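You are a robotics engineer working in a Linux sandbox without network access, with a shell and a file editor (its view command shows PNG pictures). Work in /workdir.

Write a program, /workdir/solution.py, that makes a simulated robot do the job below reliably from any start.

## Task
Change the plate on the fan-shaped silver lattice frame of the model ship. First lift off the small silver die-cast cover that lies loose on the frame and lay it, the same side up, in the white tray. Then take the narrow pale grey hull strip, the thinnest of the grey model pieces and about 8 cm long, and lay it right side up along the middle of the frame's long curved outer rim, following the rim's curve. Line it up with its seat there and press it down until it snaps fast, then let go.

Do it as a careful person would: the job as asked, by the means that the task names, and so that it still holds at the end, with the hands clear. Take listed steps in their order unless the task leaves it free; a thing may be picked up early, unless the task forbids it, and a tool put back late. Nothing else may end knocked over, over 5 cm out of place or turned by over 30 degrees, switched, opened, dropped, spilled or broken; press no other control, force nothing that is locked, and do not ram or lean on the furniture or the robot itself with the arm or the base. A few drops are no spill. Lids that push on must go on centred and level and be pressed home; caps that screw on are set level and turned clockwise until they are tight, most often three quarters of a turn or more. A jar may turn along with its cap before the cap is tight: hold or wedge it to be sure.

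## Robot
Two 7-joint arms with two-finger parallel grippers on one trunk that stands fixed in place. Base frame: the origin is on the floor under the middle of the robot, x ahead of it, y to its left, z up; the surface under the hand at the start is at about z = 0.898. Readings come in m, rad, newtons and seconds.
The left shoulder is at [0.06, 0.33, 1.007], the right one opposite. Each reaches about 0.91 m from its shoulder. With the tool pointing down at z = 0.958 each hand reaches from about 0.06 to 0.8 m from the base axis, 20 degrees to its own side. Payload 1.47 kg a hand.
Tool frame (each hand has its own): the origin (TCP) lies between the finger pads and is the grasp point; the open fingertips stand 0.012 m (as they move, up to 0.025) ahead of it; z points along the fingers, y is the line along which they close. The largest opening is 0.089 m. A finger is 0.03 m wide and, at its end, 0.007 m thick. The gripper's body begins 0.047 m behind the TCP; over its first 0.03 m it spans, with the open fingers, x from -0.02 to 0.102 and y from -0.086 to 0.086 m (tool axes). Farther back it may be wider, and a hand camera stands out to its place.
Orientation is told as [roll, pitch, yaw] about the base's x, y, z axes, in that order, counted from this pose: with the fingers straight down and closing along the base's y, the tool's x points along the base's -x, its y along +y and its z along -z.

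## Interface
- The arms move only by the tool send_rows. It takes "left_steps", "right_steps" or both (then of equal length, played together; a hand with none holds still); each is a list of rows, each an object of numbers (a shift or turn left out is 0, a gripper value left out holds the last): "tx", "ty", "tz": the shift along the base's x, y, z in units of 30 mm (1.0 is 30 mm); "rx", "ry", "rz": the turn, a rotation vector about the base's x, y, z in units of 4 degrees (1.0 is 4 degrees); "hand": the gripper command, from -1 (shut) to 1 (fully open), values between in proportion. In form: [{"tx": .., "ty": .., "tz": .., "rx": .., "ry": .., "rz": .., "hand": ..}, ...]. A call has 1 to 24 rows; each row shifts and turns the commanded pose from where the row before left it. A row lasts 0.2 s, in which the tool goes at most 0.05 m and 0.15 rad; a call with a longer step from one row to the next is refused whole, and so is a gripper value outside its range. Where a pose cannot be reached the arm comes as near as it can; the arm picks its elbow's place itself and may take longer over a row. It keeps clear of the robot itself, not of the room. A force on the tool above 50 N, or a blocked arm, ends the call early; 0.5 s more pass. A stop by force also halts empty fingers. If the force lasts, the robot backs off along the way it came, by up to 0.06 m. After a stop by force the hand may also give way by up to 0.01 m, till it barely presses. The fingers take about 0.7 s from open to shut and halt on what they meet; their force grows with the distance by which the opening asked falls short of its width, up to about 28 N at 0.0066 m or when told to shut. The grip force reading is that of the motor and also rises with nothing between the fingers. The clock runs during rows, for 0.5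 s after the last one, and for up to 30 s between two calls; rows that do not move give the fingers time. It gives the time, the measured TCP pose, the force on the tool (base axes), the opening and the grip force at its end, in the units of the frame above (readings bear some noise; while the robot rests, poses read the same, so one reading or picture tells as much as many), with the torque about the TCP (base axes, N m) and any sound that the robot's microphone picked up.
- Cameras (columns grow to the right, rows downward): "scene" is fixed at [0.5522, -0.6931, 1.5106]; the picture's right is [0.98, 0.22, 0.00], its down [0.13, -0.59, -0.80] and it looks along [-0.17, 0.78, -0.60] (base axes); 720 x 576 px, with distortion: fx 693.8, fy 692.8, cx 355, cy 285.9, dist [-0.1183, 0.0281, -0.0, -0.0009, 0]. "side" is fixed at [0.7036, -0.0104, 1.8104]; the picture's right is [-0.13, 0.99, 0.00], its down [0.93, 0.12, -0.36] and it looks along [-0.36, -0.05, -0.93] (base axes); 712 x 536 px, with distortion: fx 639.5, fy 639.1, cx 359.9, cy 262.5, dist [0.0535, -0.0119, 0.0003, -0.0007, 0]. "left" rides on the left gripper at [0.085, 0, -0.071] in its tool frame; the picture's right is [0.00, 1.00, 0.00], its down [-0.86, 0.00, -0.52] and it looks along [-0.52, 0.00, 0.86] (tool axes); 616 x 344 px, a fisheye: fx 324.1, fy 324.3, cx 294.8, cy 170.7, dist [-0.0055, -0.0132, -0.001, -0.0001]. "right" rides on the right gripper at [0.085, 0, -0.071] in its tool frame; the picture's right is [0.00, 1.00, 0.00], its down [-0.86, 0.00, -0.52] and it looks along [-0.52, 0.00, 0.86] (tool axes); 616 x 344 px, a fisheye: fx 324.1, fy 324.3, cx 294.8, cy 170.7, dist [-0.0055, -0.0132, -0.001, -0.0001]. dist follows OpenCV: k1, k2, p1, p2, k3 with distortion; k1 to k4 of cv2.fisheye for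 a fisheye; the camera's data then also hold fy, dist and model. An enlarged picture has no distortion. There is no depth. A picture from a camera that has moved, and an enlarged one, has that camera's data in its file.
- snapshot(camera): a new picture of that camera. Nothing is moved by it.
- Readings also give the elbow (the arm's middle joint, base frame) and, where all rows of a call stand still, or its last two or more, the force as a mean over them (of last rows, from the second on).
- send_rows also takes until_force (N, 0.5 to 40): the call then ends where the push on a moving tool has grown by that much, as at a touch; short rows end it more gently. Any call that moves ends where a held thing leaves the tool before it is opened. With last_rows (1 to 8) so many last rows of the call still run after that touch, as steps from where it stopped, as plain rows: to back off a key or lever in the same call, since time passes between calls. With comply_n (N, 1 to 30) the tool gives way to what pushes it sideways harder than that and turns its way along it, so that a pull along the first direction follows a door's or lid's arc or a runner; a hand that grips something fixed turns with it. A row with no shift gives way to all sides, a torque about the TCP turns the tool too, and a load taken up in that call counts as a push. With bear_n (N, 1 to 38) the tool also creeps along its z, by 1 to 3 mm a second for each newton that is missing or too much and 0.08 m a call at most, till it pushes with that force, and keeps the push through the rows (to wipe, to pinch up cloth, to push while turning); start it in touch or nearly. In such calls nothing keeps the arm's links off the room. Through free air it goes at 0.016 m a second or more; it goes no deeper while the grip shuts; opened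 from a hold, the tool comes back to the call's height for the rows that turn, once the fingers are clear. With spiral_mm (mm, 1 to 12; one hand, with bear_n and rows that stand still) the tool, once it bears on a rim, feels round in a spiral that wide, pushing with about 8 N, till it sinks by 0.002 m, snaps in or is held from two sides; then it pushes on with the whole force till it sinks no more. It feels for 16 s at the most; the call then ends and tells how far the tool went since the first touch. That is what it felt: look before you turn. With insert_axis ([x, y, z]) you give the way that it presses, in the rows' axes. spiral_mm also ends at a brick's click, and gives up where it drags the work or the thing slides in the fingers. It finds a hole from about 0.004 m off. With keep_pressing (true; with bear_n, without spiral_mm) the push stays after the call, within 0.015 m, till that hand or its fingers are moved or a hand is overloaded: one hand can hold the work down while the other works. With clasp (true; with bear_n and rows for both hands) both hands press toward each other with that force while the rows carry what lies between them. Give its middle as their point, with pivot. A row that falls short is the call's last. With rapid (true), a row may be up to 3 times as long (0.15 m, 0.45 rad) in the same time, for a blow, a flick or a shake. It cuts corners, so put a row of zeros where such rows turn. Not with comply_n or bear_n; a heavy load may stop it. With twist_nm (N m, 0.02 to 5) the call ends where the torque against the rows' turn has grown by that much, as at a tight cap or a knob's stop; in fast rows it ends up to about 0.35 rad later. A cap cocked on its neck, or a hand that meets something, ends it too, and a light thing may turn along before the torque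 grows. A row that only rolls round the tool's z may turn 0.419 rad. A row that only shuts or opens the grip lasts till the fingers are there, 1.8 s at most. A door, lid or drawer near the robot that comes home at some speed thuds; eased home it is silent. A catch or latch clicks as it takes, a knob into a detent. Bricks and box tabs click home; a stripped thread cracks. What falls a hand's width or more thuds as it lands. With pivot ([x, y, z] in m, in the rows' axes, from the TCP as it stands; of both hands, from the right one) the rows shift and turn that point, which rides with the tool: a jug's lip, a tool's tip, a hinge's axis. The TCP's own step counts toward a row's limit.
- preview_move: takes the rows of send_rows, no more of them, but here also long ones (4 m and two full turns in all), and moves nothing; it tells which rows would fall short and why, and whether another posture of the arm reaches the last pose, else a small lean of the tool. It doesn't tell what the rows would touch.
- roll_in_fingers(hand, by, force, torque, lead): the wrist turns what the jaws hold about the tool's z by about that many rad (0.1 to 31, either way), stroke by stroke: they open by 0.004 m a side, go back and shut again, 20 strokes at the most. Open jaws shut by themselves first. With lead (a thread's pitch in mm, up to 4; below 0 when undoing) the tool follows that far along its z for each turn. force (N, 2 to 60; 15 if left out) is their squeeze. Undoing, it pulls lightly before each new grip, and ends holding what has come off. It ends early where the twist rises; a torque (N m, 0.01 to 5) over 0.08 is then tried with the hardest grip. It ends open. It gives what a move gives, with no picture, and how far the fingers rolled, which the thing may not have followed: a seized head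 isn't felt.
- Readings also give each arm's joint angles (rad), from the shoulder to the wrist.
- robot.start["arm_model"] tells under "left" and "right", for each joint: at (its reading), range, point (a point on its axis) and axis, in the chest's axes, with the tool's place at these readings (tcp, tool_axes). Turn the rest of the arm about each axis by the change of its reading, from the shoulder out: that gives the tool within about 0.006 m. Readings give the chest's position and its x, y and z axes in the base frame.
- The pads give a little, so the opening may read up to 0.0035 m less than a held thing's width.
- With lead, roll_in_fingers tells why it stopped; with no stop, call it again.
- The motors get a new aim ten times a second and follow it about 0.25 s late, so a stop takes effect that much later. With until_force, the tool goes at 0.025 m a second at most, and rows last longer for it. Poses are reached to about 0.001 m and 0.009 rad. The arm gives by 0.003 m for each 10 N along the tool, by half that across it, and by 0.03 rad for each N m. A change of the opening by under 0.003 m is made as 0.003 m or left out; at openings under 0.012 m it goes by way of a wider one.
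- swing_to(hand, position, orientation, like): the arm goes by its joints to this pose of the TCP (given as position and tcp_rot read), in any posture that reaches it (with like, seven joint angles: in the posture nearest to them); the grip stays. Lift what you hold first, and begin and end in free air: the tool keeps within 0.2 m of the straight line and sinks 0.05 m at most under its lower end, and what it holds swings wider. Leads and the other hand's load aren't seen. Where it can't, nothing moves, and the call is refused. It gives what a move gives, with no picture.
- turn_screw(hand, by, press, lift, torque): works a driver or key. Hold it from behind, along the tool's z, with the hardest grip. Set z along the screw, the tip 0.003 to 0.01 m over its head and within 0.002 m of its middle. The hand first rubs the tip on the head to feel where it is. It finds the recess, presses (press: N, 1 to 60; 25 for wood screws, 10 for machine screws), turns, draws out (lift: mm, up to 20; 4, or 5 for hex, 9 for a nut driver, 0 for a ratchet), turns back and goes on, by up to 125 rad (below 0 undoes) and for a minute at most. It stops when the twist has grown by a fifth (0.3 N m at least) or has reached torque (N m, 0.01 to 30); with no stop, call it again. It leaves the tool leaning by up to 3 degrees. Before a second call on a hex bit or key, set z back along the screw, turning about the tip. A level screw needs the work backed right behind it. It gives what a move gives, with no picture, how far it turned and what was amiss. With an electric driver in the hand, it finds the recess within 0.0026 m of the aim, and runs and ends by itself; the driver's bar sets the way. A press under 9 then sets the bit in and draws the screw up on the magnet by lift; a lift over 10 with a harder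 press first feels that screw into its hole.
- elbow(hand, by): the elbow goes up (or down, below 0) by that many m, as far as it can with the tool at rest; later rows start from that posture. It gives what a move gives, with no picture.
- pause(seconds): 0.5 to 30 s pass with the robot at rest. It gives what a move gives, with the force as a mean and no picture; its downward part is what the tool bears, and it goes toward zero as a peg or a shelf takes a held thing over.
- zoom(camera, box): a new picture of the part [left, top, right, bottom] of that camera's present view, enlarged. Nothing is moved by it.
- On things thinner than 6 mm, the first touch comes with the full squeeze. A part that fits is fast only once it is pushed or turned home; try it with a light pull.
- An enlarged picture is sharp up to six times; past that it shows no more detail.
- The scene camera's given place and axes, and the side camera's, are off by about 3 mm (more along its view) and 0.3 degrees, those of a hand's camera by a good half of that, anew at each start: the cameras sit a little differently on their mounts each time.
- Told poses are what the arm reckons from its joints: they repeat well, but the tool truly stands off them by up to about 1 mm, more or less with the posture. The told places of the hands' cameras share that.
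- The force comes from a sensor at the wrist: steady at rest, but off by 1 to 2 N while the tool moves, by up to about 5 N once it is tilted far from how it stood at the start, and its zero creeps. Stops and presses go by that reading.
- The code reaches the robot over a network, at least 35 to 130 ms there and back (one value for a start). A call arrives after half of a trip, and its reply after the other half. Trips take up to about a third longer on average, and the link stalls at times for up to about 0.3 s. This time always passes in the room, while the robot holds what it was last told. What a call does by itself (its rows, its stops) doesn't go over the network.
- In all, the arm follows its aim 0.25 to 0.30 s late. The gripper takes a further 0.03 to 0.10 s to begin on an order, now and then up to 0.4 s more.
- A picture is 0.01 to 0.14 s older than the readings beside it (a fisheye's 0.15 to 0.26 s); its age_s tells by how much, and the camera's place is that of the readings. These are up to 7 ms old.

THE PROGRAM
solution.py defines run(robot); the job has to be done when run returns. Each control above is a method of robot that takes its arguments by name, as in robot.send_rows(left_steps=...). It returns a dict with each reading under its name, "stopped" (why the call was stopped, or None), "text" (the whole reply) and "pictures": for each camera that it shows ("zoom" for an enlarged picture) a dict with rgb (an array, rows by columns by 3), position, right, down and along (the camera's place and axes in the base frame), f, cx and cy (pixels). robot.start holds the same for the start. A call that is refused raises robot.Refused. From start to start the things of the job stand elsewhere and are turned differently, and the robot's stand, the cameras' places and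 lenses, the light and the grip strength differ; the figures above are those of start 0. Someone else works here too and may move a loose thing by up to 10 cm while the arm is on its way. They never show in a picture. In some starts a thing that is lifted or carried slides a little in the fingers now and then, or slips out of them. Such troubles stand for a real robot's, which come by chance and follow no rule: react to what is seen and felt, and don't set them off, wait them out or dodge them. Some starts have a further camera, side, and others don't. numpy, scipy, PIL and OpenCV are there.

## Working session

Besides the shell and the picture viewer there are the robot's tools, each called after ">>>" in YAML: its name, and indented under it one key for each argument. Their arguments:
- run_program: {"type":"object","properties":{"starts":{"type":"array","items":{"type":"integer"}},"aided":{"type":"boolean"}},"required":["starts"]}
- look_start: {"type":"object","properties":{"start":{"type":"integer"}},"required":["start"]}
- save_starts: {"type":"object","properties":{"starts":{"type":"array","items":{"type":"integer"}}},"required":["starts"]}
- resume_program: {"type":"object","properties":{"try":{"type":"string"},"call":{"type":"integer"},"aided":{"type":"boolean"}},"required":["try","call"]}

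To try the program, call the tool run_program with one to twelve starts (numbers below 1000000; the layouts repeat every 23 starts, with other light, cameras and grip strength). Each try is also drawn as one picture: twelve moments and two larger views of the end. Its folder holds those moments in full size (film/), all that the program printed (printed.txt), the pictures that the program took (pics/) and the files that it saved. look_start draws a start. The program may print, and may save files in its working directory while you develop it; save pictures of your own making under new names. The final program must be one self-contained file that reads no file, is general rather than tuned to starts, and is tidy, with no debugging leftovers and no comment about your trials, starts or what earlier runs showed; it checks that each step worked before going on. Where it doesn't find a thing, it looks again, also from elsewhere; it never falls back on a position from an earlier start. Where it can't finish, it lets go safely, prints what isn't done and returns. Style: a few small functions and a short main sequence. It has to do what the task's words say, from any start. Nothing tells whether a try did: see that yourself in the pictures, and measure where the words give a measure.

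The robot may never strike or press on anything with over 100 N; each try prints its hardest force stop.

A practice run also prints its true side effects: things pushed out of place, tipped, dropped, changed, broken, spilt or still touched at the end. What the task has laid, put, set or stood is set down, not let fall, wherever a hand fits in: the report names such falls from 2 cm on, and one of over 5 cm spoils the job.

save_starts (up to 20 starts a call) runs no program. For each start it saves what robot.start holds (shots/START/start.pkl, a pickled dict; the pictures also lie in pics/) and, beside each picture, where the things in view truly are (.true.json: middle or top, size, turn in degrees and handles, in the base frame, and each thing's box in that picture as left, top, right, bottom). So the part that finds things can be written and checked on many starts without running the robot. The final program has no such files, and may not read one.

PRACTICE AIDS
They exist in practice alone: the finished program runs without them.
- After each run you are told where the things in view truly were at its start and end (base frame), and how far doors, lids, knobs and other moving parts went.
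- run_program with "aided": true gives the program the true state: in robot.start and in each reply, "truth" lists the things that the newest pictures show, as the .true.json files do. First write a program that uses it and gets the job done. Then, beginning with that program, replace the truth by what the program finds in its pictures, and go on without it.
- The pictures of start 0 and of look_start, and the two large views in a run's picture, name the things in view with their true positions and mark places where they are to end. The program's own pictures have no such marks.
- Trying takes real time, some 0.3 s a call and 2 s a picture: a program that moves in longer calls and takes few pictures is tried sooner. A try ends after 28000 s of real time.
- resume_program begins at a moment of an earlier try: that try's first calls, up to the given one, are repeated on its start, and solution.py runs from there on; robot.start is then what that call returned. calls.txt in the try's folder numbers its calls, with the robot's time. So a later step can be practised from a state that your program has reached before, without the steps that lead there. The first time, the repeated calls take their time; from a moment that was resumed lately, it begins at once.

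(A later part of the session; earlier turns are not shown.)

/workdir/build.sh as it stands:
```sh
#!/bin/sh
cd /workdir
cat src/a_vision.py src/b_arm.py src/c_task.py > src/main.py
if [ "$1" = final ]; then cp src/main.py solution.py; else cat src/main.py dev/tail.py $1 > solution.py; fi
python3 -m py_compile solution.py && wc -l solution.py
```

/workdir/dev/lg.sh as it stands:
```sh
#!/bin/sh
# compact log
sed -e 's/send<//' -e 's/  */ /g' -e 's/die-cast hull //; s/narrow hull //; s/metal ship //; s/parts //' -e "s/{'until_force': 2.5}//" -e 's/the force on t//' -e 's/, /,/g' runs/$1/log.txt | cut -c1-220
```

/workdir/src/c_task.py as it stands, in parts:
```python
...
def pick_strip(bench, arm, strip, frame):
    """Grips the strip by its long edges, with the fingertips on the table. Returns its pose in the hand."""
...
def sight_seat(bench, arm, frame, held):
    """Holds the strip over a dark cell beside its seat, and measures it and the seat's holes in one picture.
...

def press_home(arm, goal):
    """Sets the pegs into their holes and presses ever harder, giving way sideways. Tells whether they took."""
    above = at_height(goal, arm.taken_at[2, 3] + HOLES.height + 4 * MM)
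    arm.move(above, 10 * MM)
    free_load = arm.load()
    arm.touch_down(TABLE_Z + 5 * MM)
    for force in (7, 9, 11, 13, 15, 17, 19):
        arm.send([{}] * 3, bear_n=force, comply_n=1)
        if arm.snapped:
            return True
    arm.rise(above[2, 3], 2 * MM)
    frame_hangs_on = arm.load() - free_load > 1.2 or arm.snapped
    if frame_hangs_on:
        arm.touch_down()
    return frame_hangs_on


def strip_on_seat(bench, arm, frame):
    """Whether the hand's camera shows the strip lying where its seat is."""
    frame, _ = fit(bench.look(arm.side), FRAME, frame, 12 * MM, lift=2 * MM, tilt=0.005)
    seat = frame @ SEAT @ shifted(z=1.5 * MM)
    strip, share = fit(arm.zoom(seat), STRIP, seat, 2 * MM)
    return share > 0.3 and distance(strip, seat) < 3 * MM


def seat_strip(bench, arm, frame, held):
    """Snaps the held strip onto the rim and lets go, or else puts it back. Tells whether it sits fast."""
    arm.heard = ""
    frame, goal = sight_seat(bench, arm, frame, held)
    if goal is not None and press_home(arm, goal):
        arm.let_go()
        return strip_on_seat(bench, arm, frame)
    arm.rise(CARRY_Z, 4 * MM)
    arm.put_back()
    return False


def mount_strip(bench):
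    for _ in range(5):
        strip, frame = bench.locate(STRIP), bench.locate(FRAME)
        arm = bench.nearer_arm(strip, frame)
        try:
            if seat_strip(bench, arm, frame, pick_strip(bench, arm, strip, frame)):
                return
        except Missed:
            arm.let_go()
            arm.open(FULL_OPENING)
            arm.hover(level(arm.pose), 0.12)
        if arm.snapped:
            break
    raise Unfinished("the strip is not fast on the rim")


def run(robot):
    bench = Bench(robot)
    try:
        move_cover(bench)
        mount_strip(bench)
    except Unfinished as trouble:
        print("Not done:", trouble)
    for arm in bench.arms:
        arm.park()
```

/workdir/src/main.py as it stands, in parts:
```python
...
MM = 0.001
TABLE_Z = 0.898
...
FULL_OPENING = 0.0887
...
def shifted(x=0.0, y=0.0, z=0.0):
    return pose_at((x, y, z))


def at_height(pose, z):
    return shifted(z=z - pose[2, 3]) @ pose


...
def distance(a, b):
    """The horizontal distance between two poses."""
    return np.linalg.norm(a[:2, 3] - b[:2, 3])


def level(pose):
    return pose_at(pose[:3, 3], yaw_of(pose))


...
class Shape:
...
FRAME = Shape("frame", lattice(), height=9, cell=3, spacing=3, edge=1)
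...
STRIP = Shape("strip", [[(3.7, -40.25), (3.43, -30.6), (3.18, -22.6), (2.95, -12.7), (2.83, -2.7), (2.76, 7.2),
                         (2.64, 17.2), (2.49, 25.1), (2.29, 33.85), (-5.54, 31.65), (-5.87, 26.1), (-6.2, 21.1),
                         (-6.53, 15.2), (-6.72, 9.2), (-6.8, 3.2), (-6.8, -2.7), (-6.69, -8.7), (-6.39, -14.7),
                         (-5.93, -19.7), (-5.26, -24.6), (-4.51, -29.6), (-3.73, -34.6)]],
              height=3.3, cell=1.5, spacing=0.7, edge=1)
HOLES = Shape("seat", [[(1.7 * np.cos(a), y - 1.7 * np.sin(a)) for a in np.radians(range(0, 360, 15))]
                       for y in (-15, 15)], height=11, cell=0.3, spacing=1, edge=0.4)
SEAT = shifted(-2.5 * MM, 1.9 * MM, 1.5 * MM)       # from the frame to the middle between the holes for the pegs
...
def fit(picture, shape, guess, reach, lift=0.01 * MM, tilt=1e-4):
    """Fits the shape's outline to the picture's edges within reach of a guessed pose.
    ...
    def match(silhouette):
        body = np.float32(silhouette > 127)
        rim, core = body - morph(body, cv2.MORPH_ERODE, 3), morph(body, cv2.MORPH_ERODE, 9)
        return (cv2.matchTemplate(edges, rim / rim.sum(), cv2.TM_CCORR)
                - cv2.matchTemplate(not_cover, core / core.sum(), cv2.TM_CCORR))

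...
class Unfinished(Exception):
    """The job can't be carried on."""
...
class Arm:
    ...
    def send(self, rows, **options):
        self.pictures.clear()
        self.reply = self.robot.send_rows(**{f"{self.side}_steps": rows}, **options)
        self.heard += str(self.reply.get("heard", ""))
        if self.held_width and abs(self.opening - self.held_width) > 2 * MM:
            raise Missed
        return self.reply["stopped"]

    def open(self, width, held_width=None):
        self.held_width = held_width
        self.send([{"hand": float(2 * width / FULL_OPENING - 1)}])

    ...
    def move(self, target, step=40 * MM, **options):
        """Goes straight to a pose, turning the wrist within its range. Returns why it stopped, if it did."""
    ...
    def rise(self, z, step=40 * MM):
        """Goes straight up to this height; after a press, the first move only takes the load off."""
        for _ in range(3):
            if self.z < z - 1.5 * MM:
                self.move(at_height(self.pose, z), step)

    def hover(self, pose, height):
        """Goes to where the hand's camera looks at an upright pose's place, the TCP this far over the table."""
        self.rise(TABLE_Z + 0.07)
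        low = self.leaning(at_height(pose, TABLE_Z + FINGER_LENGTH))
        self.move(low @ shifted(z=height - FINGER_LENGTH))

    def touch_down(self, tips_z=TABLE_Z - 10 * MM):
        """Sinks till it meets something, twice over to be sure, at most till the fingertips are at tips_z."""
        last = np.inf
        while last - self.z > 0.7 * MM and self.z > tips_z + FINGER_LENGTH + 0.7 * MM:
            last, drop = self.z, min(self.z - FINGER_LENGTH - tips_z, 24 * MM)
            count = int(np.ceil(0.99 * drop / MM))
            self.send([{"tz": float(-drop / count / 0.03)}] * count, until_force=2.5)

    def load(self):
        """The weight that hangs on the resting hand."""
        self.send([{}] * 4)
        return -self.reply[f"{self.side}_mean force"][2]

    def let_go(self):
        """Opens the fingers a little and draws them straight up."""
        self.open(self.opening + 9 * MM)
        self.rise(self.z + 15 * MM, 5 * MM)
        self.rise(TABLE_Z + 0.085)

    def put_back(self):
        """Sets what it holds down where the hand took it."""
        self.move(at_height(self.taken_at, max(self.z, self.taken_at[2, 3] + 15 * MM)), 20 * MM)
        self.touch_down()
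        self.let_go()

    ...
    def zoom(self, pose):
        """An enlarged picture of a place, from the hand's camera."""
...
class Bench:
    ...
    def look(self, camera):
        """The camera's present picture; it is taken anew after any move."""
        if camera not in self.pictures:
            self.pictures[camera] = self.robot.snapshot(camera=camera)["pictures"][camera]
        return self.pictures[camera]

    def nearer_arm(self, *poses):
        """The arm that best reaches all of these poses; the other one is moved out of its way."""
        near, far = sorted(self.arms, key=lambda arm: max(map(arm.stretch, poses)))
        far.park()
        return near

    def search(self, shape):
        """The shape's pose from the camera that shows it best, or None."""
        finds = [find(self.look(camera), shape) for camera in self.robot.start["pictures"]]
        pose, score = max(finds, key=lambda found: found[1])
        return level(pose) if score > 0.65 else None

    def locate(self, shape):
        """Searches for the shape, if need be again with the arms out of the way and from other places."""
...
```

>>> resume_program:
  try: "027_start0"
  call: 50
  aided: true

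```text
start 0: the program ran to its end; ended at 99 s after 15 calls; force stops 0; side effects: none; picture: runs/029_start0/film.png
truly, at the start (base frame, m): die-cast hull cover middle [0.451, -0.101, 0.912], turned -90.0 degrees; parts tray top [0.62, -0.05, 0.903], turned -90.0 degrees; metal ship frame middle [0.42, -0.1, 0.903], turned -90.0 degrees; narrow hull strip middle [0.349, 0.148, 0.899], turned -90.0 degrees; port frame screw middle [0.339, -0.056, 0.913], turned to -0.0 degrees (shut 0.0, open 3240.0); starboard frame screw middle [0.339, -0.144, 0.913], turned to -0.0 degrees (shut 0.0, open 3240.0); tweezers middle [0.596, 0.08, 0.905], turned -21.0 degrees; tweezers leg middle [0.591, 0.088, 0.905], turned to -0.0 degrees (shut 0.0, open 5.0); phone middle [0.595, 0.243, 0.906], turned -96.0 degrees; remote number 9 key middle [0.651, 0.16, 0.917], slid to -0.0 (shut 0.0, open 0.001); remote number 8 key middle [0.654, 0.17, 0.917], slid to -0.0 (shut 0.0, open 0.001); strip of black tape middle [0.549, -0.211, 0.9], turned -90.0 degrees; remote number 6 key middle [0.661, 0.157, 0.917], slid to -0.0 (shut 0.0, open 0.001); remote number 7 key middle [0.657, 0.181, 0.917], slid to -0.0 (shut 0.0, open 0.001); measuring cup middle [0.664, 0.11, 0.916], turned -90.0 degrees; remote number 5 key middle [0.664, 0.167, 0.917], slid to -0.0 (shut 0.0, open 0.001)
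truly, at the end (base frame, m): die-cast hull cover middle [0.621, -0.048, 0.909], turned 90.0 degrees; parts tray top [0.62, -0.05, 0.903], turned -90.0 degrees; metal ship frame middle [0.42, -0.1, 0.903], turned -90.0 degrees; narrow hull strip middle [0.506, -0.102, 0.909], turned -90.0 degrees; parts tray middle [0.62, -0.05, 0.91], turned -90.0 degrees; strip of black tape middle [0.549, -0.211, 0.9], turned -90.0 degrees; port frame screw middle [0.339, -0.056, 0.913], turned to 0.0 degrees (shut 0.0, open 3240.0); starboard frame screw middle [0.339, -0.144, 0.913], turned to 0.0 degrees (shut 0.0, open 3240.0); nipper handle middle [0.611, -0.227, 0.904], turned to -0.0 degrees (shut 0.0, open 16.0); tweezers middle [0.596, 0.08, 0.905], turned -21.0 degrees; tweezers leg middle [0.591, 0.088, 0.905], turned to -0.0 degrees (shut 0.0, open 5.0); sprue nippers middle [0.657, -0.23, 0.904], turned -106.0 degrees; large deck panel middle [0.715, -0.184, 0.905], turned -18.0 degrees; measuring cup middle [0.664, 0.11, 0.916], turned -90.0 degrees; computer mouse middle [0.611, -0.337, 0.918], turned -78.0 degrees; small screw middle [0.771, -0.12, 0.906], turned 17.0 degrees
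truly, parts that move: port frame screw turns from 0 (shut) to 3240 (open) degrees: -0 at the start, -0 to -0 on the way, 0 at the end; starboard frame screw turns from 0 (shut) to 3240 (open) degrees: -0 at the start, -0 to -0 on the way, 0 at the end; tweezers leg turns from 0 (shut) to 5 (open) degrees: -0 at the start, -0 to -0 on the way, -0 at the end; remote number 9 key slides from 0 (shut) to 1 (open) mm: -0 at the start, -0 to -0 on the way, -0 at the end; remote number 8 key slides from 0 (shut) to 1 (open) mm: -0 at the start, -0 to -0 on the way, -0 at the end; remote number 6 key slides from 0 (shut) to 1 (open) mm: -0 at the start, -0 to -0 on the way, -0 at the end; remote number 7 key slides from 0 (shut) to 1 (open) mm: -0 at the start, -0 to -0 on the way, -0 at the end; remote number 5 key slides from 0 (shut) to 1 (open) mm: -0 at the start, -0 to -0 on the way, -0 at the end
slips 0
```

```bash
cd /workdir && dev/lg.sh 029_start0
```

```text
 TRUE cover ([0.621,-0.048,0.909],90.0,0)
 TRUE tray ([0.62,-0.05],-90.0)
 TRUE frame ([0.42,-0.1,0.903],-90.0,0)
 TRUE strip ([0.506,-0.101,0.91],-90.0,0)
 1 80.8 R _run n=3 p=[505.3,-93.6,933.1] rot=[0.1,-0.1,90.7] F=[-0.3,-0.3,0.5] op=9.5 g=18 
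 ## touch [-0.27,-0.23,0.49] [0.01,-0.02,0.0]
 2 81.9 R open n=1 p=[505.4,-94.1,933.1] rot=[0.0,0.1,90.9] F=[0.1,-0.1,0.1] op=18.7 g=0 
 3 83.3 R move n=4 p=[505.4,-94.1,945.1] rot=[0.0,0.1,90.9] F=[-0.1,-0.1,0.0] op=18.7 g=0 
 4 84.4 R open n=1 p=[505.5,-94.1,945.2] rot=[0.0,0.1,90.9] F=[0.1,-0.1,0.0] op=0.0 g=23 
 5 85.2 R move n=1 p=[505.0,-92.9,945.3] rot=[0.0,0.1,90.9] F=[0.1,-0.3,0.0] op=0.0 g=22 
 6 88.5 R touch_down n=24  p=[504.9,-93.0,935.3] rot=[0.0,0.1,90.9] F=[-0.5,-0.4,1.0] op=0.0 g=22 STOP  
 7 89.8 R touch_down n=23  p=[504.9,-93.0,935.3] rot=[0.0,0.1,90.9] F=[-0.5,-0.3,0.9] op=0.0 g=22 STOP  
 ## tips None [0.02,-0.02,0.0]
 8 91.1 R _run n=3 {'bear_n': 4,'comply_n': 1} p=[505.0,-93.0,935.1] rot=[0.0,0.1,90.9] F=[-1.4,-0.9,3.8] op=0.0 g=23 
 ## 4 [-1.17,-0.72,3.05] [0.0,0.0,0.0]
 9 92.3 R _run n=3 {'bear_n': 6,'comply_n': 1} p=[505.0,-93.0,935.0] rot=[-0.2,0.0,90.9] F=[-0.3,-0.6,5.1] op=0.0 g=23 
 ## 6 [-1.07,-0.81,5.16] [-0.02,-0.03,0.0]
 10 93.6 R _run n=3 {'bear_n': 8,'comply_n': 1} p=[505.0,-93.0,934.9] rot=[-0.2,0.1,90.9] F=[-1.7,-1.2,8.7] op=0.0 g=22 
 ## 8 [-1.52,-1.2,7.83] [-0.09,0.01,-0.01]
 11 94.8 R _run n=3 {'bear_n': 10,'comply_n': 1} p=[504.9,-93.0,934.9] rot=[-0.4,-0.1,91.0] F=[-0.5,0.3,9.8] op=0.0 g=22 
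 ## 10 [-1.2,-0.51,9.2] [-0.05,-0.03,0.0]
 12 96.1 R _run n=3 {'bear_n': 12,'comply_n': 1} p=[504.9,-93.0,934.8] rot=[-0.4,0.0,90.9] F=[-1.9,-0.3,13.0] op=0.0 g=22 
 TRUE strip ([0.506,-0.101,0.909],-90.0,1)
 ## 12 [-1.28,-0.08,11.43] [-0.15,0.0,-0.02]
 13 97.4 R _run n=3 {'bear_n': 14,'comply_n': 1} p=[504.5,-93.0,934.0] rot=[-0.6,0.3,90.9] F=[-0.7,-0.1,12.6] op=0.0 g=22 {'heard': 'snap'}
 TRUE strip ([0.506,-0.102,0.909],-90.0,1)
 ## 14 [-1.43,-0.24,12.87] [-0.06,0.01,-0.01]
 14 98.2 R move n=1 p=[502.4,-94.0,945.5] rot=[-0.1,0.4,90.9] F=[-0.2,0.1,0.0] op=0.0 g=22 
 TRUE strip ([0.506,-0.102,0.909],-90.0,0)
 15 99.1 R move n=1 p=[502.4,-94.6,954.4] rot=[-0.1,0.4,90.9] F=[0.1,0.1,0.1] op=0.0 g=23 
```

```bash
cd /workdir && ls shots | head -30; python3 - <<'E'
import json,glob
for f in sorted(glob.glob('shots/0/pics/*.true.json'))[:4]:
    d=json.load(open(f))
    for t in (d if isinstance(d,list) else d.get('things',d)):
        if isinstance(t,dict) and any(k in t.get('name','') for k in ('hull','frame','tray')): print(f[-22:],t)
E
cat dev/x_trials.py
```

```text
0
1
10
11
2
3
4
5
6
7
8
9
ics/000_left.true.json {'name': 'die-cast hull cover', 'centre': [0.451, -0.101, 0.912], 'size': [0.088, 0.026, 0.011], 'yaw': -90.0, 'tilt': 0, 'foot_top_z': [0.907, 0.918], 'box': [60, 160, 131, 188]}
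ics/000_left.true.json {'name': 'parts tray', 'top': [0.62, -0.05, 0.903], 'size': [0.144, 0.104], 'yaw': -90.0}
ics/000_left.true.json {'name': 'metal ship frame', 'centre': [0.42, -0.1, 0.903], 'size': [0.289, 0.188, 0.012], 'yaw': -90.0, 'tilt': 0, 'foot_top_z': [0.898, 0.909], 'box': [23, 39, 229, 222]}
ics/000_left.true.json {'name': 'narrow hull strip', 'centre': [0.349, 0.148, 0.899], 'size': [0.074, 0.01, 0.003], 'yaw': -90.0, 'tilt': 0, 'foot_top_z': [0.897, 0.901], 'box': [288, 57, 373, 72]}
ics/000_left.true.json {'name': 'port frame screw', 'centre': [0.339, -0.056, 0.913], 'moves': 'turns', 'axis': [0.0, 0.0, -1.0], 'pivot': [0.339, -0.056, 0.912], 'now': -0.0, 'shut_open': [0.0, 3240.0], 'box': [99, 66, 106, 74]}
ics/000_left.true.json {'name': 'starboard frame screw', 'centre': [0.339, -0.144, 0.913], 'moves': 'turns', 'axis': [0.0, 0.0, -1.0], 'pivot': [0.339, -0.144, 0.912], 'now': -0.0, 'shut_open': [0.0, 3240.0], 'box': [36, 79, 42, 86]}
cs/000_right.true.json {'name': 'die-cast hull cover', 'centre': [0.451, -0.101, 0.912], 'size': [0.088, 0.026, 0.011], 'yaw': -90.0, 'tilt': 0, 'foot_top_z': [0.907, 0.918], 'box': [298, 137, 380, 161]}
cs/000_right.true.json {'name': 'parts tray', 'top': [0.62, -0.05, 0.903], 'size': [0.144, 0.104], 'yaw': -90.0}
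cs/000_right.true.json {'name': 'metal ship frame', 'centre': [0.42, -0.1, 0.903], 'size': [0.289, 0.188, 0.012], 'yaw': -90.0, 'tilt': 0, 'foot_top_z': [0.898, 0.909], 'box': [222, 45, 444, 189]}
cs/000_right.true.json {'name': 'narrow hull strip', 'centre': [0.349, 0.148, 0.899], 'size': [0.074, 0.01, 0.003], 'yaw': -90.0, 'tilt': 0, 'foot_top_z': [0.897, 0.901], 'box': [499, 74, 539, 89]}
cs/000_right.true.json {'name': 'port frame screw', 'centre': [0.339, -0.056, 0.913], 'moves': 'turns', 'axis': [0.0, 0.0, -1.0], 'pivot': [0.339, -0.056, 0.912], 'now': -0.0, 'shut_open': [0.0, 3240.0]}
cs/000_right.true.json {'name': 'starboard frame screw', 'centre': [0.339, -0.144, 0.913], 'moves': 'turns', 'axis': [0.0, 0.0, -1.0], 'pivot': [0.339, -0.144, 0.912], 'now': -0.0, 'shut_open': [0.0, 3240.0]}
cs/000_scene.true.json {'name': 'die-cast hull cover', 'centre': [0.451, -0.101, 0.912], 'size': [0.088, 0.026, 0.011], 'yaw': -90.0, 'tilt': 0, 'foot_top_z': [0.907, 0.918], 'box': [362, 350, 392, 412]}
cs/000_scene.true.json {'name': 'parts tray', 'top': [0.62, -0.05, 0.903], 'size': [0.144, 0.104], 'yaw': -90.0}
cs/000_scene.true.json {'name': 'metal ship frame', 'centre': [0.42, -0.1, 0.903], 'size': [0.289, 0.188, 0.012], 'yaw': -90.0, 'tilt': 0, 'foot_top_z': [0.898, 0.909], 'box': [267, 311, 433, 485]}
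cs/000_scene.true.json {'name': 'narrow hull strip', 'centre': [0.349, 0.148, 0.899], 'size': [0.074, 0.01, 0.003], 'yaw': -90.0, 'tilt': 0, 'foot_top_z': [0.897, 0.901], 'box': [339, 249, 354, 276]}
cs/000_scene.true.json {'name': 'port frame screw', 'centre': [0.339, -0.056, 0.913], 'moves': 'turns', 'axis': [0.0, 0.0, -1.0], 'pivot': [0.339, -0.056, 0.912], 'now': -0.0, 'shut_open': [0.0, 3240.0]}
cs/000_scene.true.json {'name': 'starboard frame screw', 'centre': [0.339, -0.144, 0.913], 'moves': 'turns', 'axis': [0.0, 0.0, -1.0], 'pivot': [0.339, -0.144, 0.912], 'now': -0.0, 'shut_open': [0.0, 3240.0], 'box': [279, 387, 284, 392]}
ics/000_side.true.json {'name': 'die-cast hull cover', 'centre': [0.451, -0.101, 0.912], 'size': [0.088, 0.026, 0.011], 'yaw': -90.0, 'tilt': 0, 'foot_top_z': [0.907, 0.918], 'box': [289, 301, 357, 325]}
ics/000_side.true.json {'name': 'parts tray', 'top': [0.62, -0.05, 0.903], 'size': [0.144, 0.104], 'yaw': -90.0}
ics/000_side.true.json {'name': 'metal ship frame', 'centre': [0.42, -0.1, 0.903], 'size': [0.289, 0.188, 0.012], 'yaw': -90.0, 'tilt': 0, 'foot_top_z': [0.898, 0.909], 'box': [221, 235, 420, 362]}
ics/000_side.true.json {'name': 'narrow hull strip', 'centre': [0.349, 0.148, 0.899], 'size': [0.074, 0.01, 0.003], 'yaw': -90.0, 'tilt': 0, 'foot_top_z': [0.897, 0.901], 'box': [471, 271, 520, 280]}
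ics/000_side.true.json {'name': 'port frame screw', 'centre': [0.339, -0.056, 0.913], 'moves': 'turns', 'axis': [0.0, 0.0, -1.0], 'pivot': [0.339, -0.056, 0.912], 'now': -0.0, 'shut_open': [0.0, 3240.0]}
ics/000_side.true.json {'name': 'starboard frame screw', 'centre': [0.339, -0.144, 0.913], 'moves': 'turns', 'axis': [0.0, 0.0, -1.0], 'pivot': [0.339, -0.144, 0.912], 'now': -0.0, 'shut_open': [0.0, 3240.0]}

def _lift(arm,z):
    for _ in range(4):
        if arm.z<z-1*MM: arm.send([{'tz':float((z-arm.z)/0.03/2)}]*2)
def _run(robot):
    import pickle
    bench=Bench(robot); rng=np.random.default_rng(int(robot.start['left_position'][0]*1e4))
    move_cover(bench)
    strip, frame = bench.locate(STRIP), bench.locate(FRAME)
    arm = bench.nearer_arm(strip, frame)
    data=[]
    def slim(p): return {k:v for k,v in p.items() if k!='grey'}
    try:
      for trial in range(7):
        print('=== trial',trial)
        held=pick_strip(bench, arm, strip, frame); grasp=arm.pose; arm.heard=''; strip=arm.pose@held
        for attempt in range(4):
            for _ in range(3):
                view = level(frame @ shifted(x=-27 * MM) @ SEAT @ np.linalg.inv(held))
                _lift(arm,CARRY_Z); arm.move(at_height(view, CARRY_Z), 20 * MM)
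                wide=bench.look(arm.side)
                seen, share = fit(wide, FRAME, frame, 20 * MM, lift=4 * MM, tilt=0.005)
                ok=distance(seen,frame)<4*MM; frame=seen
                if ok: break
            picture = arm.zoom(arm.pose @ held); sight=arm.pose
            fr, _ = fit(picture, FRAME, seen, 1.5 * MM, lift=0.1 * MM, tilt=0.001)
            st, share = fit(picture, STRIP, at_height(arm.pose @ held,fr[2,3]-5.7*MM+arm.z-grasp[2,3]), 6 * MM, lift=0.1 * MM, tilt=0.003)
            held=np.linalg.inv(arm.pose)@st
            goal=level(fr@SEAT@np.linalg.inv(held))
            goal=shifted(*rng.uniform(-0.6,0.6,2)*MM)@goal
            arm.move(at_height(goal,grasp[2,3]+15*MM),10*MM)
            arm.send([{'tz':-1/30}]*8,until_force=2.5)
            touch=arm.pose
            if touch[2,3]-grasp[2,3]>11.8*MM:
                arm.send([{'tz':-1/30}]*4,until_force=2.5); touch=arm.pose
            close=arm.zoom(arm.pose@held)
            arm.send([{}]*3,bear_n=14)
            d=dict(trial=trial,attempt=attempt,side=arm.side,grasp=grasp,wide=slim(wide),zoom=slim(picture),close=slim(close),sight=sight,seen=seen,fr=fr,held=held,touch=touch,pressed=arm.pose,force=arm.reply[arm.side+'_contact_force'],torque=arm.reply[arm.side+'_ft_torque'],snap=arm.snapped)
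            data.append(d)
            if arm.snapped:
                d['after']=slim(arm.zoom(arm.pose@held))
                for k in range(3):
                    if arm.snapped: arm.send([{}]*2,bear_n=8,spiral_mm=3)
                if arm.snapped: print('NO POP'); return
                break
        _lift(arm,CARRY_Z)
        arm.put_back()
    except Missed: print('MISSED')
    finally:
        pickle.dump(data,open('trials.pkl','wb'))
```

>>> resume_program:
  try: "027_start2"
  call: 58
  aided: true

```text
start 2: the program ran to its end; ended at 110 s after 15 calls; force stops 0; side effects: none; picture: runs/030_start2/film.png
truly, at the start (base frame, m): die-cast hull cover middle [0.421, -0.193, 0.912], turned -90.0 degrees; parts tray top [0.67, -0.05, 0.903], turned -90.0 degrees; metal ship frame middle [0.39, -0.192, 0.903], turned -90.0 degrees; narrow hull strip middle [0.399, 0.148, 0.899], turned -90.0 degrees; starboard frame screw middle [0.309, -0.236, 0.913], turned to -0.0 degrees (shut 0.0, open 3240.0); port frame screw middle [0.309, -0.148, 0.913], turned to -0.0 degrees (shut 0.0, open 3240.0); tweezers middle [0.646, 0.08, 0.905], turned -21.0 degrees; tweezers leg middle [0.641, 0.088, 0.905], turned to -0.0 degrees (shut 0.0, open 5.0); phone middle [0.645, 0.243, 0.906], turned -96.0 degrees; parts tray middle [0.67, -0.05, 0.91], turned -90.0 degrees; remote number 9 key middle [0.701, 0.16, 0.917], slid to -0.0 (shut 0.0, open 0.001); measuring cup middle [0.714, 0.11, 0.916], turned -90.0 degrees; remote number 8 key middle [0.704, 0.17, 0.917], slid to -0.0 (shut 0.0, open 0.001); remote number 6 key middle [0.711, 0.157, 0.917], slid to -0.0 (shut 0.0, open 0.001); remote number 7 key middle [0.707, 0.181,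 0.917], slid to -0.0 (shut 0.0, open 0.001); remote number 5 key middle [0.714, 0.167, 0.917], slid to -0.0 (shut 0.0, open 0.001)
truly, at the end (base frame, m): die-cast hull cover middle [0.665, -0.046, 0.909], turned -91.0 degrees; parts tray top [0.67, -0.05, 0.903], turned -90.0 degrees; metal ship frame middle [0.39, -0.192, 0.903], turned -90.0 degrees; narrow hull strip middle [0.476, -0.194, 0.909], turned -90.0 degrees; strip of black tape middle [0.599, -0.211, 0.9], turned -90.0 degrees; port frame screw middle [0.31, -0.148, 0.913], turned to 0.0 degrees (shut 0.0, open 3240.0); starboard frame screw middle [0.31, -0.236, 0.913], turned to 0.0 degrees (shut 0.0, open 3240.0); nipper handle middle [0.661, -0.227, 0.904], turned to -0.0 degrees (shut 0.0, open 16.0); computer mouse middle [0.661, -0.337, 0.918], turned -78.0 degrees; parts tray middle [0.67, -0.05, 0.91], turned -90.0 degrees; sprue nippers middle [0.707, -0.23, 0.904], turned -106.0 degrees; window insert middle [0.649, -0.402, 0.901], turned -19.0 degrees; window insert middle [0.659, -0.403, 0.901], turned -7.0 degrees; large deck panel middle [0.765, -0.184, 0.905], turned -18.0 degrees; window insert middle [0.684, -0.388, 0.901], turned -40.0 degrees; window insert middle [0.676, -0.398, 0.901], turned -86.0 degrees
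truly, parts that move: starboard frame screw turns from 0 (shut) to 3240 (open) degrees: -0 at the start, -0 to -0 on the way, 0 at the end; port frame screw turns from 0 (shut) to 3240 (open) degrees: -0 at the start, -0 to -0 on the way, 0 at the end; tweezers leg turns from 0 (shut) to 5 (open) degrees: -0 at the start, -0 to -0 on the way, -0 at the end; remote number 9 key slides from 0 (shut) to 1 (open) mm: -0 at the start, -0 to -0 on the way, -0 at the end; remote number 8 key slides from 0 (shut) to 1 (open) mm: -0 at the start, -0 to -0 on the way, -0 at the end; remote number 6 key slides from 0 (shut) to 1 (open) mm: -0 at the start, -0 to -0 on the way, -0 at the end; remote number 7 key slides from 0 (shut) to 1 (open) mm: -0 at the start, -0 to -0 on the way, -0 at the end; remote number 5 key slides from 0 (shut) to 1 (open) mm: -0 at the start, -0 to -0 on the way, -0 at the end
slips 0
```

>>> resume_program:
  try: "027_start5"
  call: 61
  aided: true

```text
start 5: the program ran to its end; ended at 122 s after 18 calls; force stops 0; side effects: none; picture: runs/031_start5/film.png
truly, at the start (base frame, m): die-cast hull cover middle [0.496, -0.051, 0.912], turned -90.0 degrees; parts tray top [0.67, 0.0, 0.903], turned -90.0 degrees; metal ship frame middle [0.465, -0.05, 0.903], turned -90.0 degrees; narrow hull strip middle [0.399, 0.198, 0.899], turned -90.0 degrees; strip of black tape middle [0.599, -0.161, 0.9], turned -90.0 degrees; tweezers middle [0.646, 0.13, 0.905], turned -21.0 degrees; tweezers leg middle [0.641, 0.138, 0.905], turned to -0.0 degrees (shut 0.0, open 5.0); nipper handle middle [0.661, -0.177, 0.904], turned to -0.0 degrees (shut 0.0, open 16.0); phone middle [0.645, 0.293, 0.906], turned -96.0 degrees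; computer mouse middle [0.661, -0.287, 0.918], turned -78.0 degrees; parts tray middle [0.67, 0.0, 0.91], turned -90.0 degrees
truly, at the end (base frame, m): die-cast hull cover middle [0.67, 0.001, 0.909], turned 89.0 degrees; parts tray top [0.67, 0.0, 0.903], turned -90.0 degrees; metal ship frame middle [0.465, -0.05, 0.903], turned -90.0 degrees; narrow hull strip middle [0.551, -0.051, 0.909], turned -90.0 degrees; strip of black tape middle [0.599, -0.161, 0.9], turned -90.0 degrees; parts tray middle [0.67, 0.0, 0.91], turned -90.0 degrees; nipper handle middle [0.661, -0.177, 0.904], turned to -0.0 degrees (shut 0.0, open 16.0); tweezers middle [0.646, 0.13, 0.905], turned -21.0 degrees; tweezers leg middle [0.641, 0.138, 0.905], turned to -0.0 degrees (shut 0.0, open 5.0); sprue nippers middle [0.707, -0.18, 0.904], turned -106.0 degrees; large deck panel middle [0.765, -0.134, 0.905], turned -18.0 degrees; computer mouse middle [0.661, -0.287, 0.918], turned -78.0 degrees; measuring cup middle [0.714, 0.16, 0.916], turned -90.0 degrees; small screw middle [0.824, -0.095, 0.906], turned -70.0 degrees; wooden stick middle [0.723, 0.177, 0.911], turned 141.0 degrees; small screw middle [0.83, -0.085, 0.906], turned 138.0 degrees
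truly, parts that move: tweezers leg turns from 0 (shut) to 5 (open) degrees: -0 at the start, -0 to -0 on the way, -0 at the end; nipper handle turns from 0 (shut) to 16 (open) degrees: -0 at the start, -0 to -0 on the way, -0 at the end; work light key slides from 0 (shut) to 1 (open) mm: -0 at the start, -0 to -0 on the way, -0 at the end; lamp remote key slides from 0 (shut) to 1 (open) mm: -0 at the start, -0 to -0 on the way, -0 at the end; work light dimmer key slides from 0 (shut) to 1 (open) mm: -0 at the start, -0 to -0 on the way, -0 at the end; remote number 9 key slides from 0 (shut) to 1 (open) mm: -0 at the start, -0 to -0 on the way, -0 at the end; torch button slides from 0 (shut) to 2 (open) mm: -0 at the start, -0 to -0 on the way, -0 at the end; remote number 6 key slides from 0 (shut) to 1 (open) mm: -0 at the start, -0 to -0 on the way, -0 at the end
slips 0
```

>>> resume_program:
  try: "027_start10"
  call: 59
  aided: true

```text
start 10: the program ran to its end; ended at 117 s after 13 calls; force stops 0; side effects: none; picture: runs/032_start10/film.png
truly, at the start (base frame, m): die-cast hull cover middle [0.458, -0.051, 0.912], turned -90.0 degrees; parts tray top [0.67, 0.0, 0.903], turned -90.0 degrees; metal ship frame middle [0.427, -0.05, 0.903], turned -90.0 degrees; narrow hull strip middle [0.399, 0.198, 0.899], turned -90.0 degrees; strip of black tape middle [0.599, -0.161, 0.9], turned -90.0 degrees; tweezers middle [0.646, 0.13, 0.905], turned -21.0 degrees; tweezers leg middle [0.641, 0.138, 0.905], turned to -0.0 degrees (shut 0.0, open 5.0); nipper handle middle [0.661, -0.177, 0.904], turned to -0.0 degrees (shut 0.0, open 16.0); phone middle [0.645, 0.293, 0.906], turned -96.0 degrees; parts tray middle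 [0.67, 0.0, 0.91], turned -90.0 degrees; computer mouse middle [0.661, -0.287, 0.918], turned -78.0 degrees; remote number 9 key middle [0.701, 0.211, 0.917], slid to -0.0 (shut 0.0, open 0.001); cable clip middle [0.607, 0.405, 0.906], turned -62.0 degrees; remote number 8 key middle [0.704, 0.221, 0.917], slid to -0.0 (shut 0.0, open 0.001); remote number 7 key middle [0.707, 0.231, 0.917], slid to -0.0 (shut 0.0, open 0.001); sprue nippers middle [0.707, -0.18, 0.904], turned -106.0 degrees
truly, at the end (base frame, m): die-cast hull cover middle [0.667, 0.002, 0.909], turned -92.0 degrees; parts tray top [0.67, 0.0, 0.903], turned -90.0 degrees; metal ship frame middle [0.427, -0.049, 0.903], turned -90.0 degrees; narrow hull strip middle [0.513, -0.05, 0.909], turned -89.0 degrees; strip of black tape middle [0.599, -0.161, 0.9], turned -90.0 degrees; parts tray middle [0.67, 0.0, 0.91], turned -90.0 degrees; nipper handle middle [0.661, -0.177, 0.904], turned to -0.0 degrees (shut 0.0, open 16.0); tweezers middle [0.646, 0.13, 0.905], turned -21.0 degrees; tweezers leg middle [0.641, 0.138, 0.905], turned to -0.0 degrees (shut 0.0, open 5.0); sprue nippers middle [0.707, -0.18, 0.904], turned -106.0 degrees; large deck panel middle [0.765, -0.134, 0.905], turned -18.0 degrees; computer mouse middle [0.661, -0.287, 0.918], turned -78.0 degrees; measuring cup middle [0.714, 0.16, 0.916], turned -90.0 degrees; wooden stick middle [0.723, 0.178, 0.911], turned 141.0 degrees; long screwdriver middle [0.693, 0.196, 0.904], turned 156.0 degrees; remote number 9 key middle [0.701, 0.211, 0.917], slid to -0.0 (shut 0.0, open 0.001)
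truly, parts that move: tweezers leg turns from 0 (shut) to 5 (open) degrees: -0 at the start, -0 to -0 on the way, -0 at the end; nipper handle turns from 0 (shut) to 16 (open) degrees: -0 at the start, -0 to -0 on the way, -0 at the end; remote number 9 key slides from 0 (shut) to 1 (open) mm: -0 at the start, -0 to -0 on the way, -0 at the end; remote number 8 key slides from 0 (shut) to 1 (open) mm: -0 at the start, -0 to -0 on the way, -0 at the end; remote number 7 key slides from 0 (shut) to 1 (open) mm: -0 at the start, -0 to -0 on the way, -0 at the end; work light key slides from 0 (shut) to 1 (open) mm: -0 at the start, -0 to -0 on the way, -0 at the end; torch button slides from 0 (shut) to 2 (open) mm: -0 at the start, -0 to -0 on the way, -0 at the end; remote channel down key slides from 0 (shut) to 1 (open) mm: -0 at the start, -0 to -0 on the way, -0 at the end
slips 0
```

```bash
cd /workdir && for r in 030_start2 031_start5 032_start10; do echo "== $r"; dev/lg.sh $r | grep -v -E "cover|tray" | sed "s/,'comply_n': 1//"; done
```

```text
== 030_start2
 TRUE frame ([0.39,-0.192,0.903],-90.0,0)
 TRUE strip ([0.476,-0.194,0.91],-90.0,0)
 1 93.2 R _run n=3 p=[475.6,-187.6,933.8] rot=[0.0,0.2,-89.0] F=[-0.4,0.1,0.6] op=9.7 g=19 
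 ## touch [-0.38,0.18,0.61] [-0.07,0.01,0.01]
 2 94.2 R open n=1 p=[475.7,-187.6,933.8] rot=[0.0,0.2,-89.0] F=[0.1,0.4,0.1] op=18.7 g=0 
 3 95.6 R move n=4 p=[475.8,-188.0,945.6] rot=[0.1,0.2,-89.0] F=[-0.2,0.2,0.0] op=18.7 g=0 
 4 96.6 R open n=1 p=[475.8,-188.1,945.6] rot=[0.1,0.2,-89.0] F=[-0.1,0.2,0.0] op=0.0 g=22 
 5 97.4 R move n=1 p=[475.8,-188.1,945.6] rot=[0.1,0.2,-89.0] F=[-0.1,0.3,0.0] op=0.0 g=23 
 6 100.4 R touch_down n=24  p=[476.0,-187.7,936.1] rot=[0.1,0.2,-89.0] F=[-0.1,0.2,0.9] op=0.0 g=22 STOP  
 7 101.7 R touch_down n=23  p=[476.1,-187.6,936.0] rot=[0.1,0.2,-89.0] F=[-0.2,0.2,1.1] op=0.0 g=22 STOP  
 ## tips None [-0.05,0.02,0.01]
 8 102.8 R _run n=3 {'bear_n': 4} p=[476.3,-187.5,935.8] rot=[0.1,0.2,-89.0] F=[-1.5,-0.3,4.5] op=0.0 g=22 
 TRUE strip ([0.476,-0.193,0.91],-90.0,0)
 ## 4 [-1.21,-0.23,3.71] [-0.09,0.04,0.01]
 9 104.0 R _run n=3 {'bear_n': 6} p=[476.1,-187.5,935.8] rot=[0.2,0.3,-89.0] F=[-0.3,-0.1,6.2] op=0.0 g=22 
 ## 6 [-0.19,0.08,5.26] [-0.06,-0.01,0.0]
 10 105.2 R _run n=3 {'bear_n': 8} p=[476.1,-187.5,935.7] rot=[0.3,0.2,-89.0] F=[-1.1,-0.4,8.2] op=0.0 g=22 
 ## 8 [-1.01,-0.36,7.95] [-0.1,0.02,0.0]
 11 106.4 R _run n=3 {'bear_n': 10} p=[476.0,-187.5,935.6] rot=[0.4,0.3,-89.0] F=[-0.1,-0.2,9.8] op=0.0 g=22 
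 ## 10 [-1.59,-0.63,9.75] [-0.1,-0.02,0.0]
 12 107.6 R _run n=3 {'bear_n': 12} p=[476.0,-187.2,935.3] rot=[0.4,0.3,-89.0] F=[-0.6,-0.4,11.9] op=0.0 g=22 
 ## 12 [-0.45,-0.3,11.0] [-0.13,0.01,0.0]
 13 108.8 R _run n=3 {'bear_n': 14} p=[475.6,-187.6,934.6] rot=[0.4,0.3,-89.0] F=[-1.5,-0.8,13.9] op=0.0 g=22 {'heard': 'snap'}
 TRUE strip ([0.476,-0.194,0.909],-90.0,0)
 ## 14 [-1.44,-0.99,12.94] [-0.13,0.04,-0.01]
 14 109.6 R move n=1 p=[474.0,-188.4,947.4] rot=[-0.2,-0.1,-89.0] F=[0.3,0.0,0.1] op=0.0 g=22 
 15 110.4 R move n=1 p=[473.9,-188.3,955.4] rot=[-0.2,0.0,-88.9] F=[0.1,0.3,0.1] op=0.0 g=23 
== 031_start5
 TRUE frame ([0.465,-0.05,0.903],-90.0,0)
 TRUE strip ([0.551,-0.051,0.91],-90.0,0)
 1 100.2 L _run n=3 p=[550.5,-51.4,933.8] rot=[-0.2,0.1,91.5] F=[0.2,0.3,0.8] op=9.6 g=18 
 TRUE strip ([0.551,-0.052,0.91],-90.0,0)
 ## touch [0.34,0.25,0.7] [-0.04,0.06,-0.01]
 2 101.2 L open n=1 p=[550.4,-51.4,933.7] rot=[-0.2,0.1,91.5] F=[0.7,0.2,0.3] op=18.8 g=0 
 3 102.7 L move n=4 p=[550.5,-51.3,945.8] rot=[-0.3,0.1,91.5] F=[0.6,0.1,0.0] op=18.8 g=0 
 4 103.8 L open n=1 p=[550.4,-51.4,945.8] rot=[-0.2,0.1,91.4] F=[0.7,0.1,0.0] op=0.0 g=22 
 5 104.7 L move n=1 p=[550.4,-51.4,945.8] rot=[-0.2,0.1,91.4] F=[0.6,0.1,0.0] op=0.0 g=23 
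 6 107.9 L touch_down n=24  p=[550.8,-51.1,935.8] rot=[-0.2,0.1,91.4] F=[0.6,0.5,1.0] op=0.0 g=23 STOP  
 7 109.2 L touch_down n=23  p=[550.8,-51.0,935.8] rot=[-0.2,0.1,91.5] F=[0.3,0.6,1.3] op=0.0 g=23 STOP  
 ## tips None [-0.06,0.1,0.0]
 8 110.4 L _run n=3 {'bear_n': 4} p=[550.9,-51.1,935.7] rot=[-0.3,0.1,91.4] F=[-0.3,0.7,3.7] op=0.0 g=23 
 ## 4 [-0.15,0.68,2.89] [-0.01,0.11,0.0]
 9 111.7 L _run n=3 {'bear_n': 6} p=[550.9,-51.0,935.6] rot=[-0.5,0.2,91.4] F=[0.4,-0.1,5.9] op=0.0 g=22 
 ## 6 [-0.37,0.59,5.18] [-0.01,0.1,0.0]
 10 112.9 L _run n=3 {'bear_n': 8} p=[550.8,-51.0,935.5] rot=[-0.5,0.3,91.4] F=[-0.7,0.4,8.5] op=0.0 g=22 
 ## 8 [-0.19,0.26,7.29] [0.01,0.1,0.0]
 11 114.2 L _run n=3 {'bear_n': 10} p=[550.8,-51.0,935.5] rot=[-0.5,0.3,91.4] F=[-1.2,0.8,9.8] op=0.0 g=22 
 ## 10 [-1.0,0.76,9.37] [0.02,0.12,-0.01]
 12 115.4 L _run n=3 {'bear_n': 12} p=[550.7,-51.0,935.4] rot=[-0.8,0.4,91.5] F=[0.9,0.1,10.1] op=0.0 g=22 
 ## 12 [-0.28,0.64,10.46] [0.0,0.06,0.0]
 13 116.7 L _run n=3 {'bear_n': 14} p=[550.7,-50.9,935.3] rot=[-0.8,0.6,91.4] F=[-0.7,1.2,14.4] op=0.0 g=22 
 TRUE strip ([0.551,-0.052,0.91],-90.0,1)
 ## 14 [-0.51,1.12,13.3] [0.02,0.14,-0.01]
 14 117.9 L _run n=3 {'bear_n': 16} p=[550.6,-50.8,935.3] rot=[-1.0,0.7,91.4] F=[0.3,-0.2,14.9] op=0.0 g=22 
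 ## 16 [-0.63,1.06,15.05] [-0.01,0.06,0.0]
 15 119.2 L _run n=3 {'bear_n': 18} p=[550.6,-50.7,935.2] rot=[-1.0,0.8,91.4] F=[-0.7,1.1,17.7] op=0.0 g=22 
 TRUE strip ([0.551,-0.052,0.909],-90.0,1)
 ## 18 [-0.55,0.79,17.06] [-0.09,0.12,-0.01]
 16 120.4 L _run n=3 {'bear_n': 20} p=[550.1,-50.4,934.1] rot=[-1.1,0.8,91.4] F=[0.0,-0.1,18.3] op=0.0 g=22 {'heard': 'snap'}
 TRUE strip ([0.551,-0.051,0.909],-90.0,1)
 ## 20 [-0.83,0.8,19.06] [0.01,0.11,0.0]
 17 121.3 L move n=1 p=[547.3,-48.8,939.2] rot=[-0.4,-0.1,91.9] F=[0.6,0.4,0.0] op=0.0 g=23 
 TRUE strip ([0.551,-0.051,0.909],-90.0,0)
 18 122.2 L move n=1 p=[547.2,-48.9,954.0] rot=[-0.4,-0.1,91.9] F=[0.8,0.1,0.3] op=0.0 g=23 
== 032_start10
 TRUE frame ([0.427,-0.049,0.903],-90.0,0)
 TRUE strip ([0.513,-0.05,0.91],-90.0,0)
 1 100.5 L _run n=3 p=[512.6,-49.1,933.9] rot=[-0.2,-0.1,91.4] F=[-0.4,0.2,0.6] op=9.7 g=18 
 ## touch [-0.46,0.16,0.71] [-0.02,-0.02,0.0]
 2 101.6 L open n=1 p=[512.6,-49.1,933.8] rot=[-0.2,-0.2,91.4] F=[-0.3,0.0,-0.2] op=18.9 g=0 
 TRUE strip ([0.513,-0.05,0.91],-89.0,0)
 3 103.1 L move n=4 p=[512.8,-49.2,945.4] rot=[-0.2,-0.1,91.4] F=[-0.5,0.2,-0.1] op=18.9 g=0 
 4 104.6 L open n=1 p=[512.8,-49.1,945.5] rot=[-0.2,-0.1,91.4] F=[-0.2,0.0,-0.2] op=0.0 g=23 
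 5 105.6 L move n=1 p=[512.8,-49.2,945.5] rot=[-0.2,-0.1,91.4] F=[-0.2,0.3,-0.1] op=0.0 g=22 
 6 108.8 L touch_down n=24  p=[512.8,-49.3,935.8] rot=[-0.2,-0.1,91.4] F=[-0.5,0.2,0.8] op=0.0 g=22 STOP  
 7 110.2 L touch_down n=23  p=[512.9,-49.3,935.8] rot=[-0.2,-0.1,91.4] F=[-0.4,0.1,0.8] op=0.0 g=22 STOP  
 ## tips None [0.01,-0.03,0.0]
 8 111.5 L _run n=3 {'bear_n': 4} p=[512.9,-49.1,935.5] rot=[-0.3,0.0,91.4] F=[-0.8,0.3,4.4] op=0.0 g=22 
 ## 4 [-0.56,0.21,2.86] [0.02,-0.04,-0.01]
 9 112.8 L _run n=3 {'bear_n': 6} p=[512.9,-49.4,935.4] rot=[-0.3,0.0,91.4] F=[-2.1,1.2,6.0] op=0.0 g=22 
 ## 6 [-1.5,0.94,5.28] [0.04,-0.03,-0.02]
 10 114.1 L _run n=3 {'bear_n': 8} p=[512.8,-49.3,935.3] rot=[-0.4,0.1,91.4] F=[-1.1,0.4,6.8] op=0.0 g=21 
 ## 8 [-1.23,0.49,6.61] [-0.01,-0.04,-0.01]
 11 115.4 L _run n=3 {'bear_n': 10} p=[512.6,-49.1,934.5] rot=[-0.5,0.1,91.4] F=[-2.5,1.4,9.6] op=0.0 g=22 {'heard': 'snap'}
 TRUE strip ([0.513,-0.05,0.909],-89.0,0)
 ## 10 [-2.28,1.31,8.52] [0.04,-0.02,0.0]
 12 116.3 L move n=1 p=[511.7,-48.5,946.7] rot=[-0.2,-0.3,91.4] F=[-0.4,0.0,-0.3] op=0.0 g=23 
 13 117.2 L move n=1 p=[511.7,-48.2,955.4] rot=[-0.2,-0.3,91.4] F=[-0.2,0.0,0.1] op=0.0 g=23 
```

```bash
cd /workdir && python3 - <<'E'
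s=open('src/c_task.py').read()
a=s.index('def press_home'); b=s.index('def run(robot)')
new='''def strip_on_seat(bench, arm, frame):
    """Whether the hand's camera shows the strip lying where its seat is."""
    frame, _ = fit(bench.look(arm.side), FRAME, frame, 12 * MM, lift=2 * MM, tilt=0.005)
    seat = frame @ SEAT @ shifted(z=1.5 * MM)
    strip, share = fit(arm.zoom(seat), STRIP, seat, 2 * MM)
    return share > 0.3 and distance(strip, seat) < 3 * MM


def press_home(arm, above):
    """Presses on the strip with the shut fingertips, ever harder and giving way sideways, till it snaps."""
    arm.open(0)
    arm.move(above, 15 * MM)
    arm.touch_down(TABLE_Z + 5 * MM)
    for force in range(8, 39, 3):
        if not arm.snapped:
            arm.send([{}] * 3, bear_n=force, comply_n=1)
    arm.rise(TABLE_Z + 0.085)
    arm.open(24 * MM)
    return arm.snapped


def seat_strip(bench, arm, frame, held):
    """Lays the held strip with its pegs in their holes and presses it home. Tells whether it sits fast."""
    frame, goal = sight_seat(bench, arm, frame, held)
    if goal is None:
        arm.put_back()
        return False
    above = at_height(goal, arm.taken_at[2, 3] + HOLES.height + 6 * MM)
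    arm.move(above, 10 * MM)
    arm.touch_down(TABLE_Z + 5 * MM)
    arm.let_go()
    return strip_on_seat(bench, arm, frame) and press_home(arm, above) and strip_on_seat(bench, arm, frame)


def mount_strip(bench):
    for _ in range(5):
        strip, frame = bench.locate(STRIP), bench.locate(FRAME)
        arm = bench.nearer_arm(strip, frame)
        try:
            if seat_strip(bench, arm, frame, pick_strip(bench, arm, strip, frame)):
                return
        except Missed:
            arm.let_go()
            arm.open(FULL_OPENING)
            arm.hover(level(arm.pose), 0.12)
        if arm.snapped:
            break
    raise Unfinished("the strip is not fast on the rim")


'''
open('src/c_task.py','w').write(s[:a]+new+s[b:])
E
./build.sh
cat > dev/sum.sh <<'E'
#!/bin/sh
# one block per start: the seating and anything unusual
python3 /workdir/dev/sum.py "$@"
E
cat > dev/sum.py <<'E'
import sys,glob,re
for d in sorted(glob.glob(f'/workdir/runs/{sys.argv[1]}_start*'),key=lambda d:int(d.split('start')[-1])):
    try: L=open(d+'/log.txt').read().splitlines()
    except Exception as e: print(d,e); continue
    calls=[l for l in L if re.match(r'\s*\d+ ',l)]
    t=[float(l.split()[1]) for l in calls if re.match(r'\s*\d+\s+[\d.]+ [LR] ',l)]
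    snaps=[(re.search(r"bear_n': (\d+)",l) or [0,'-'])[1] for l in calls if 'snap' in l and 'snapshot' not in l]
    sounds=[l.split()[0]+':'+re.search(r"'heard': '([^']*)",l)[1][:30] for l in calls if "'heard'" in l and "'snap'" not in l]
    slips=[l.split()[0]+':'+l.split()[3] for l in calls if 'left the tool' in l]
    grips=[re.search(r'op=([\d.]+)',l)[1] for l in calls if 'send<open' in l and float(re.search(r' g=(-?\d+)',l)[1])>8 and float(re.search(r'op=([\d.]+)',l)[1])>1]
    odd=[l[:200] for l in L if re.search('Not done|Error|above|blocked|short',l)]
    last={}
    first={}
    for l in L:
        m=re.match(r'\s*TRUE (.*?) \((.*)\)',l)
        if m: last[m[1].split()[-1]]=m[2]; first.setdefault(m[1].split()[-1],m[2])
    fits=[re.search(r'([\d.]+)$',l)[1] for l in L if l.strip().startswith('fit strip')]
    print(d.split('/')[-1],'calls',len(calls),'t',t[-1],'snap',snaps,'grips',grips,'fits',fits,*(['slips',slips] if slips else []),*(['heard',sounds] if sounds else []))
    if last: print('     ',' '.join(f"{k}:{v.replace(' ','')}" for k,v in last.items()))
    for l in odd: print('     !',l)
E
```

```text
682 solution.py
```

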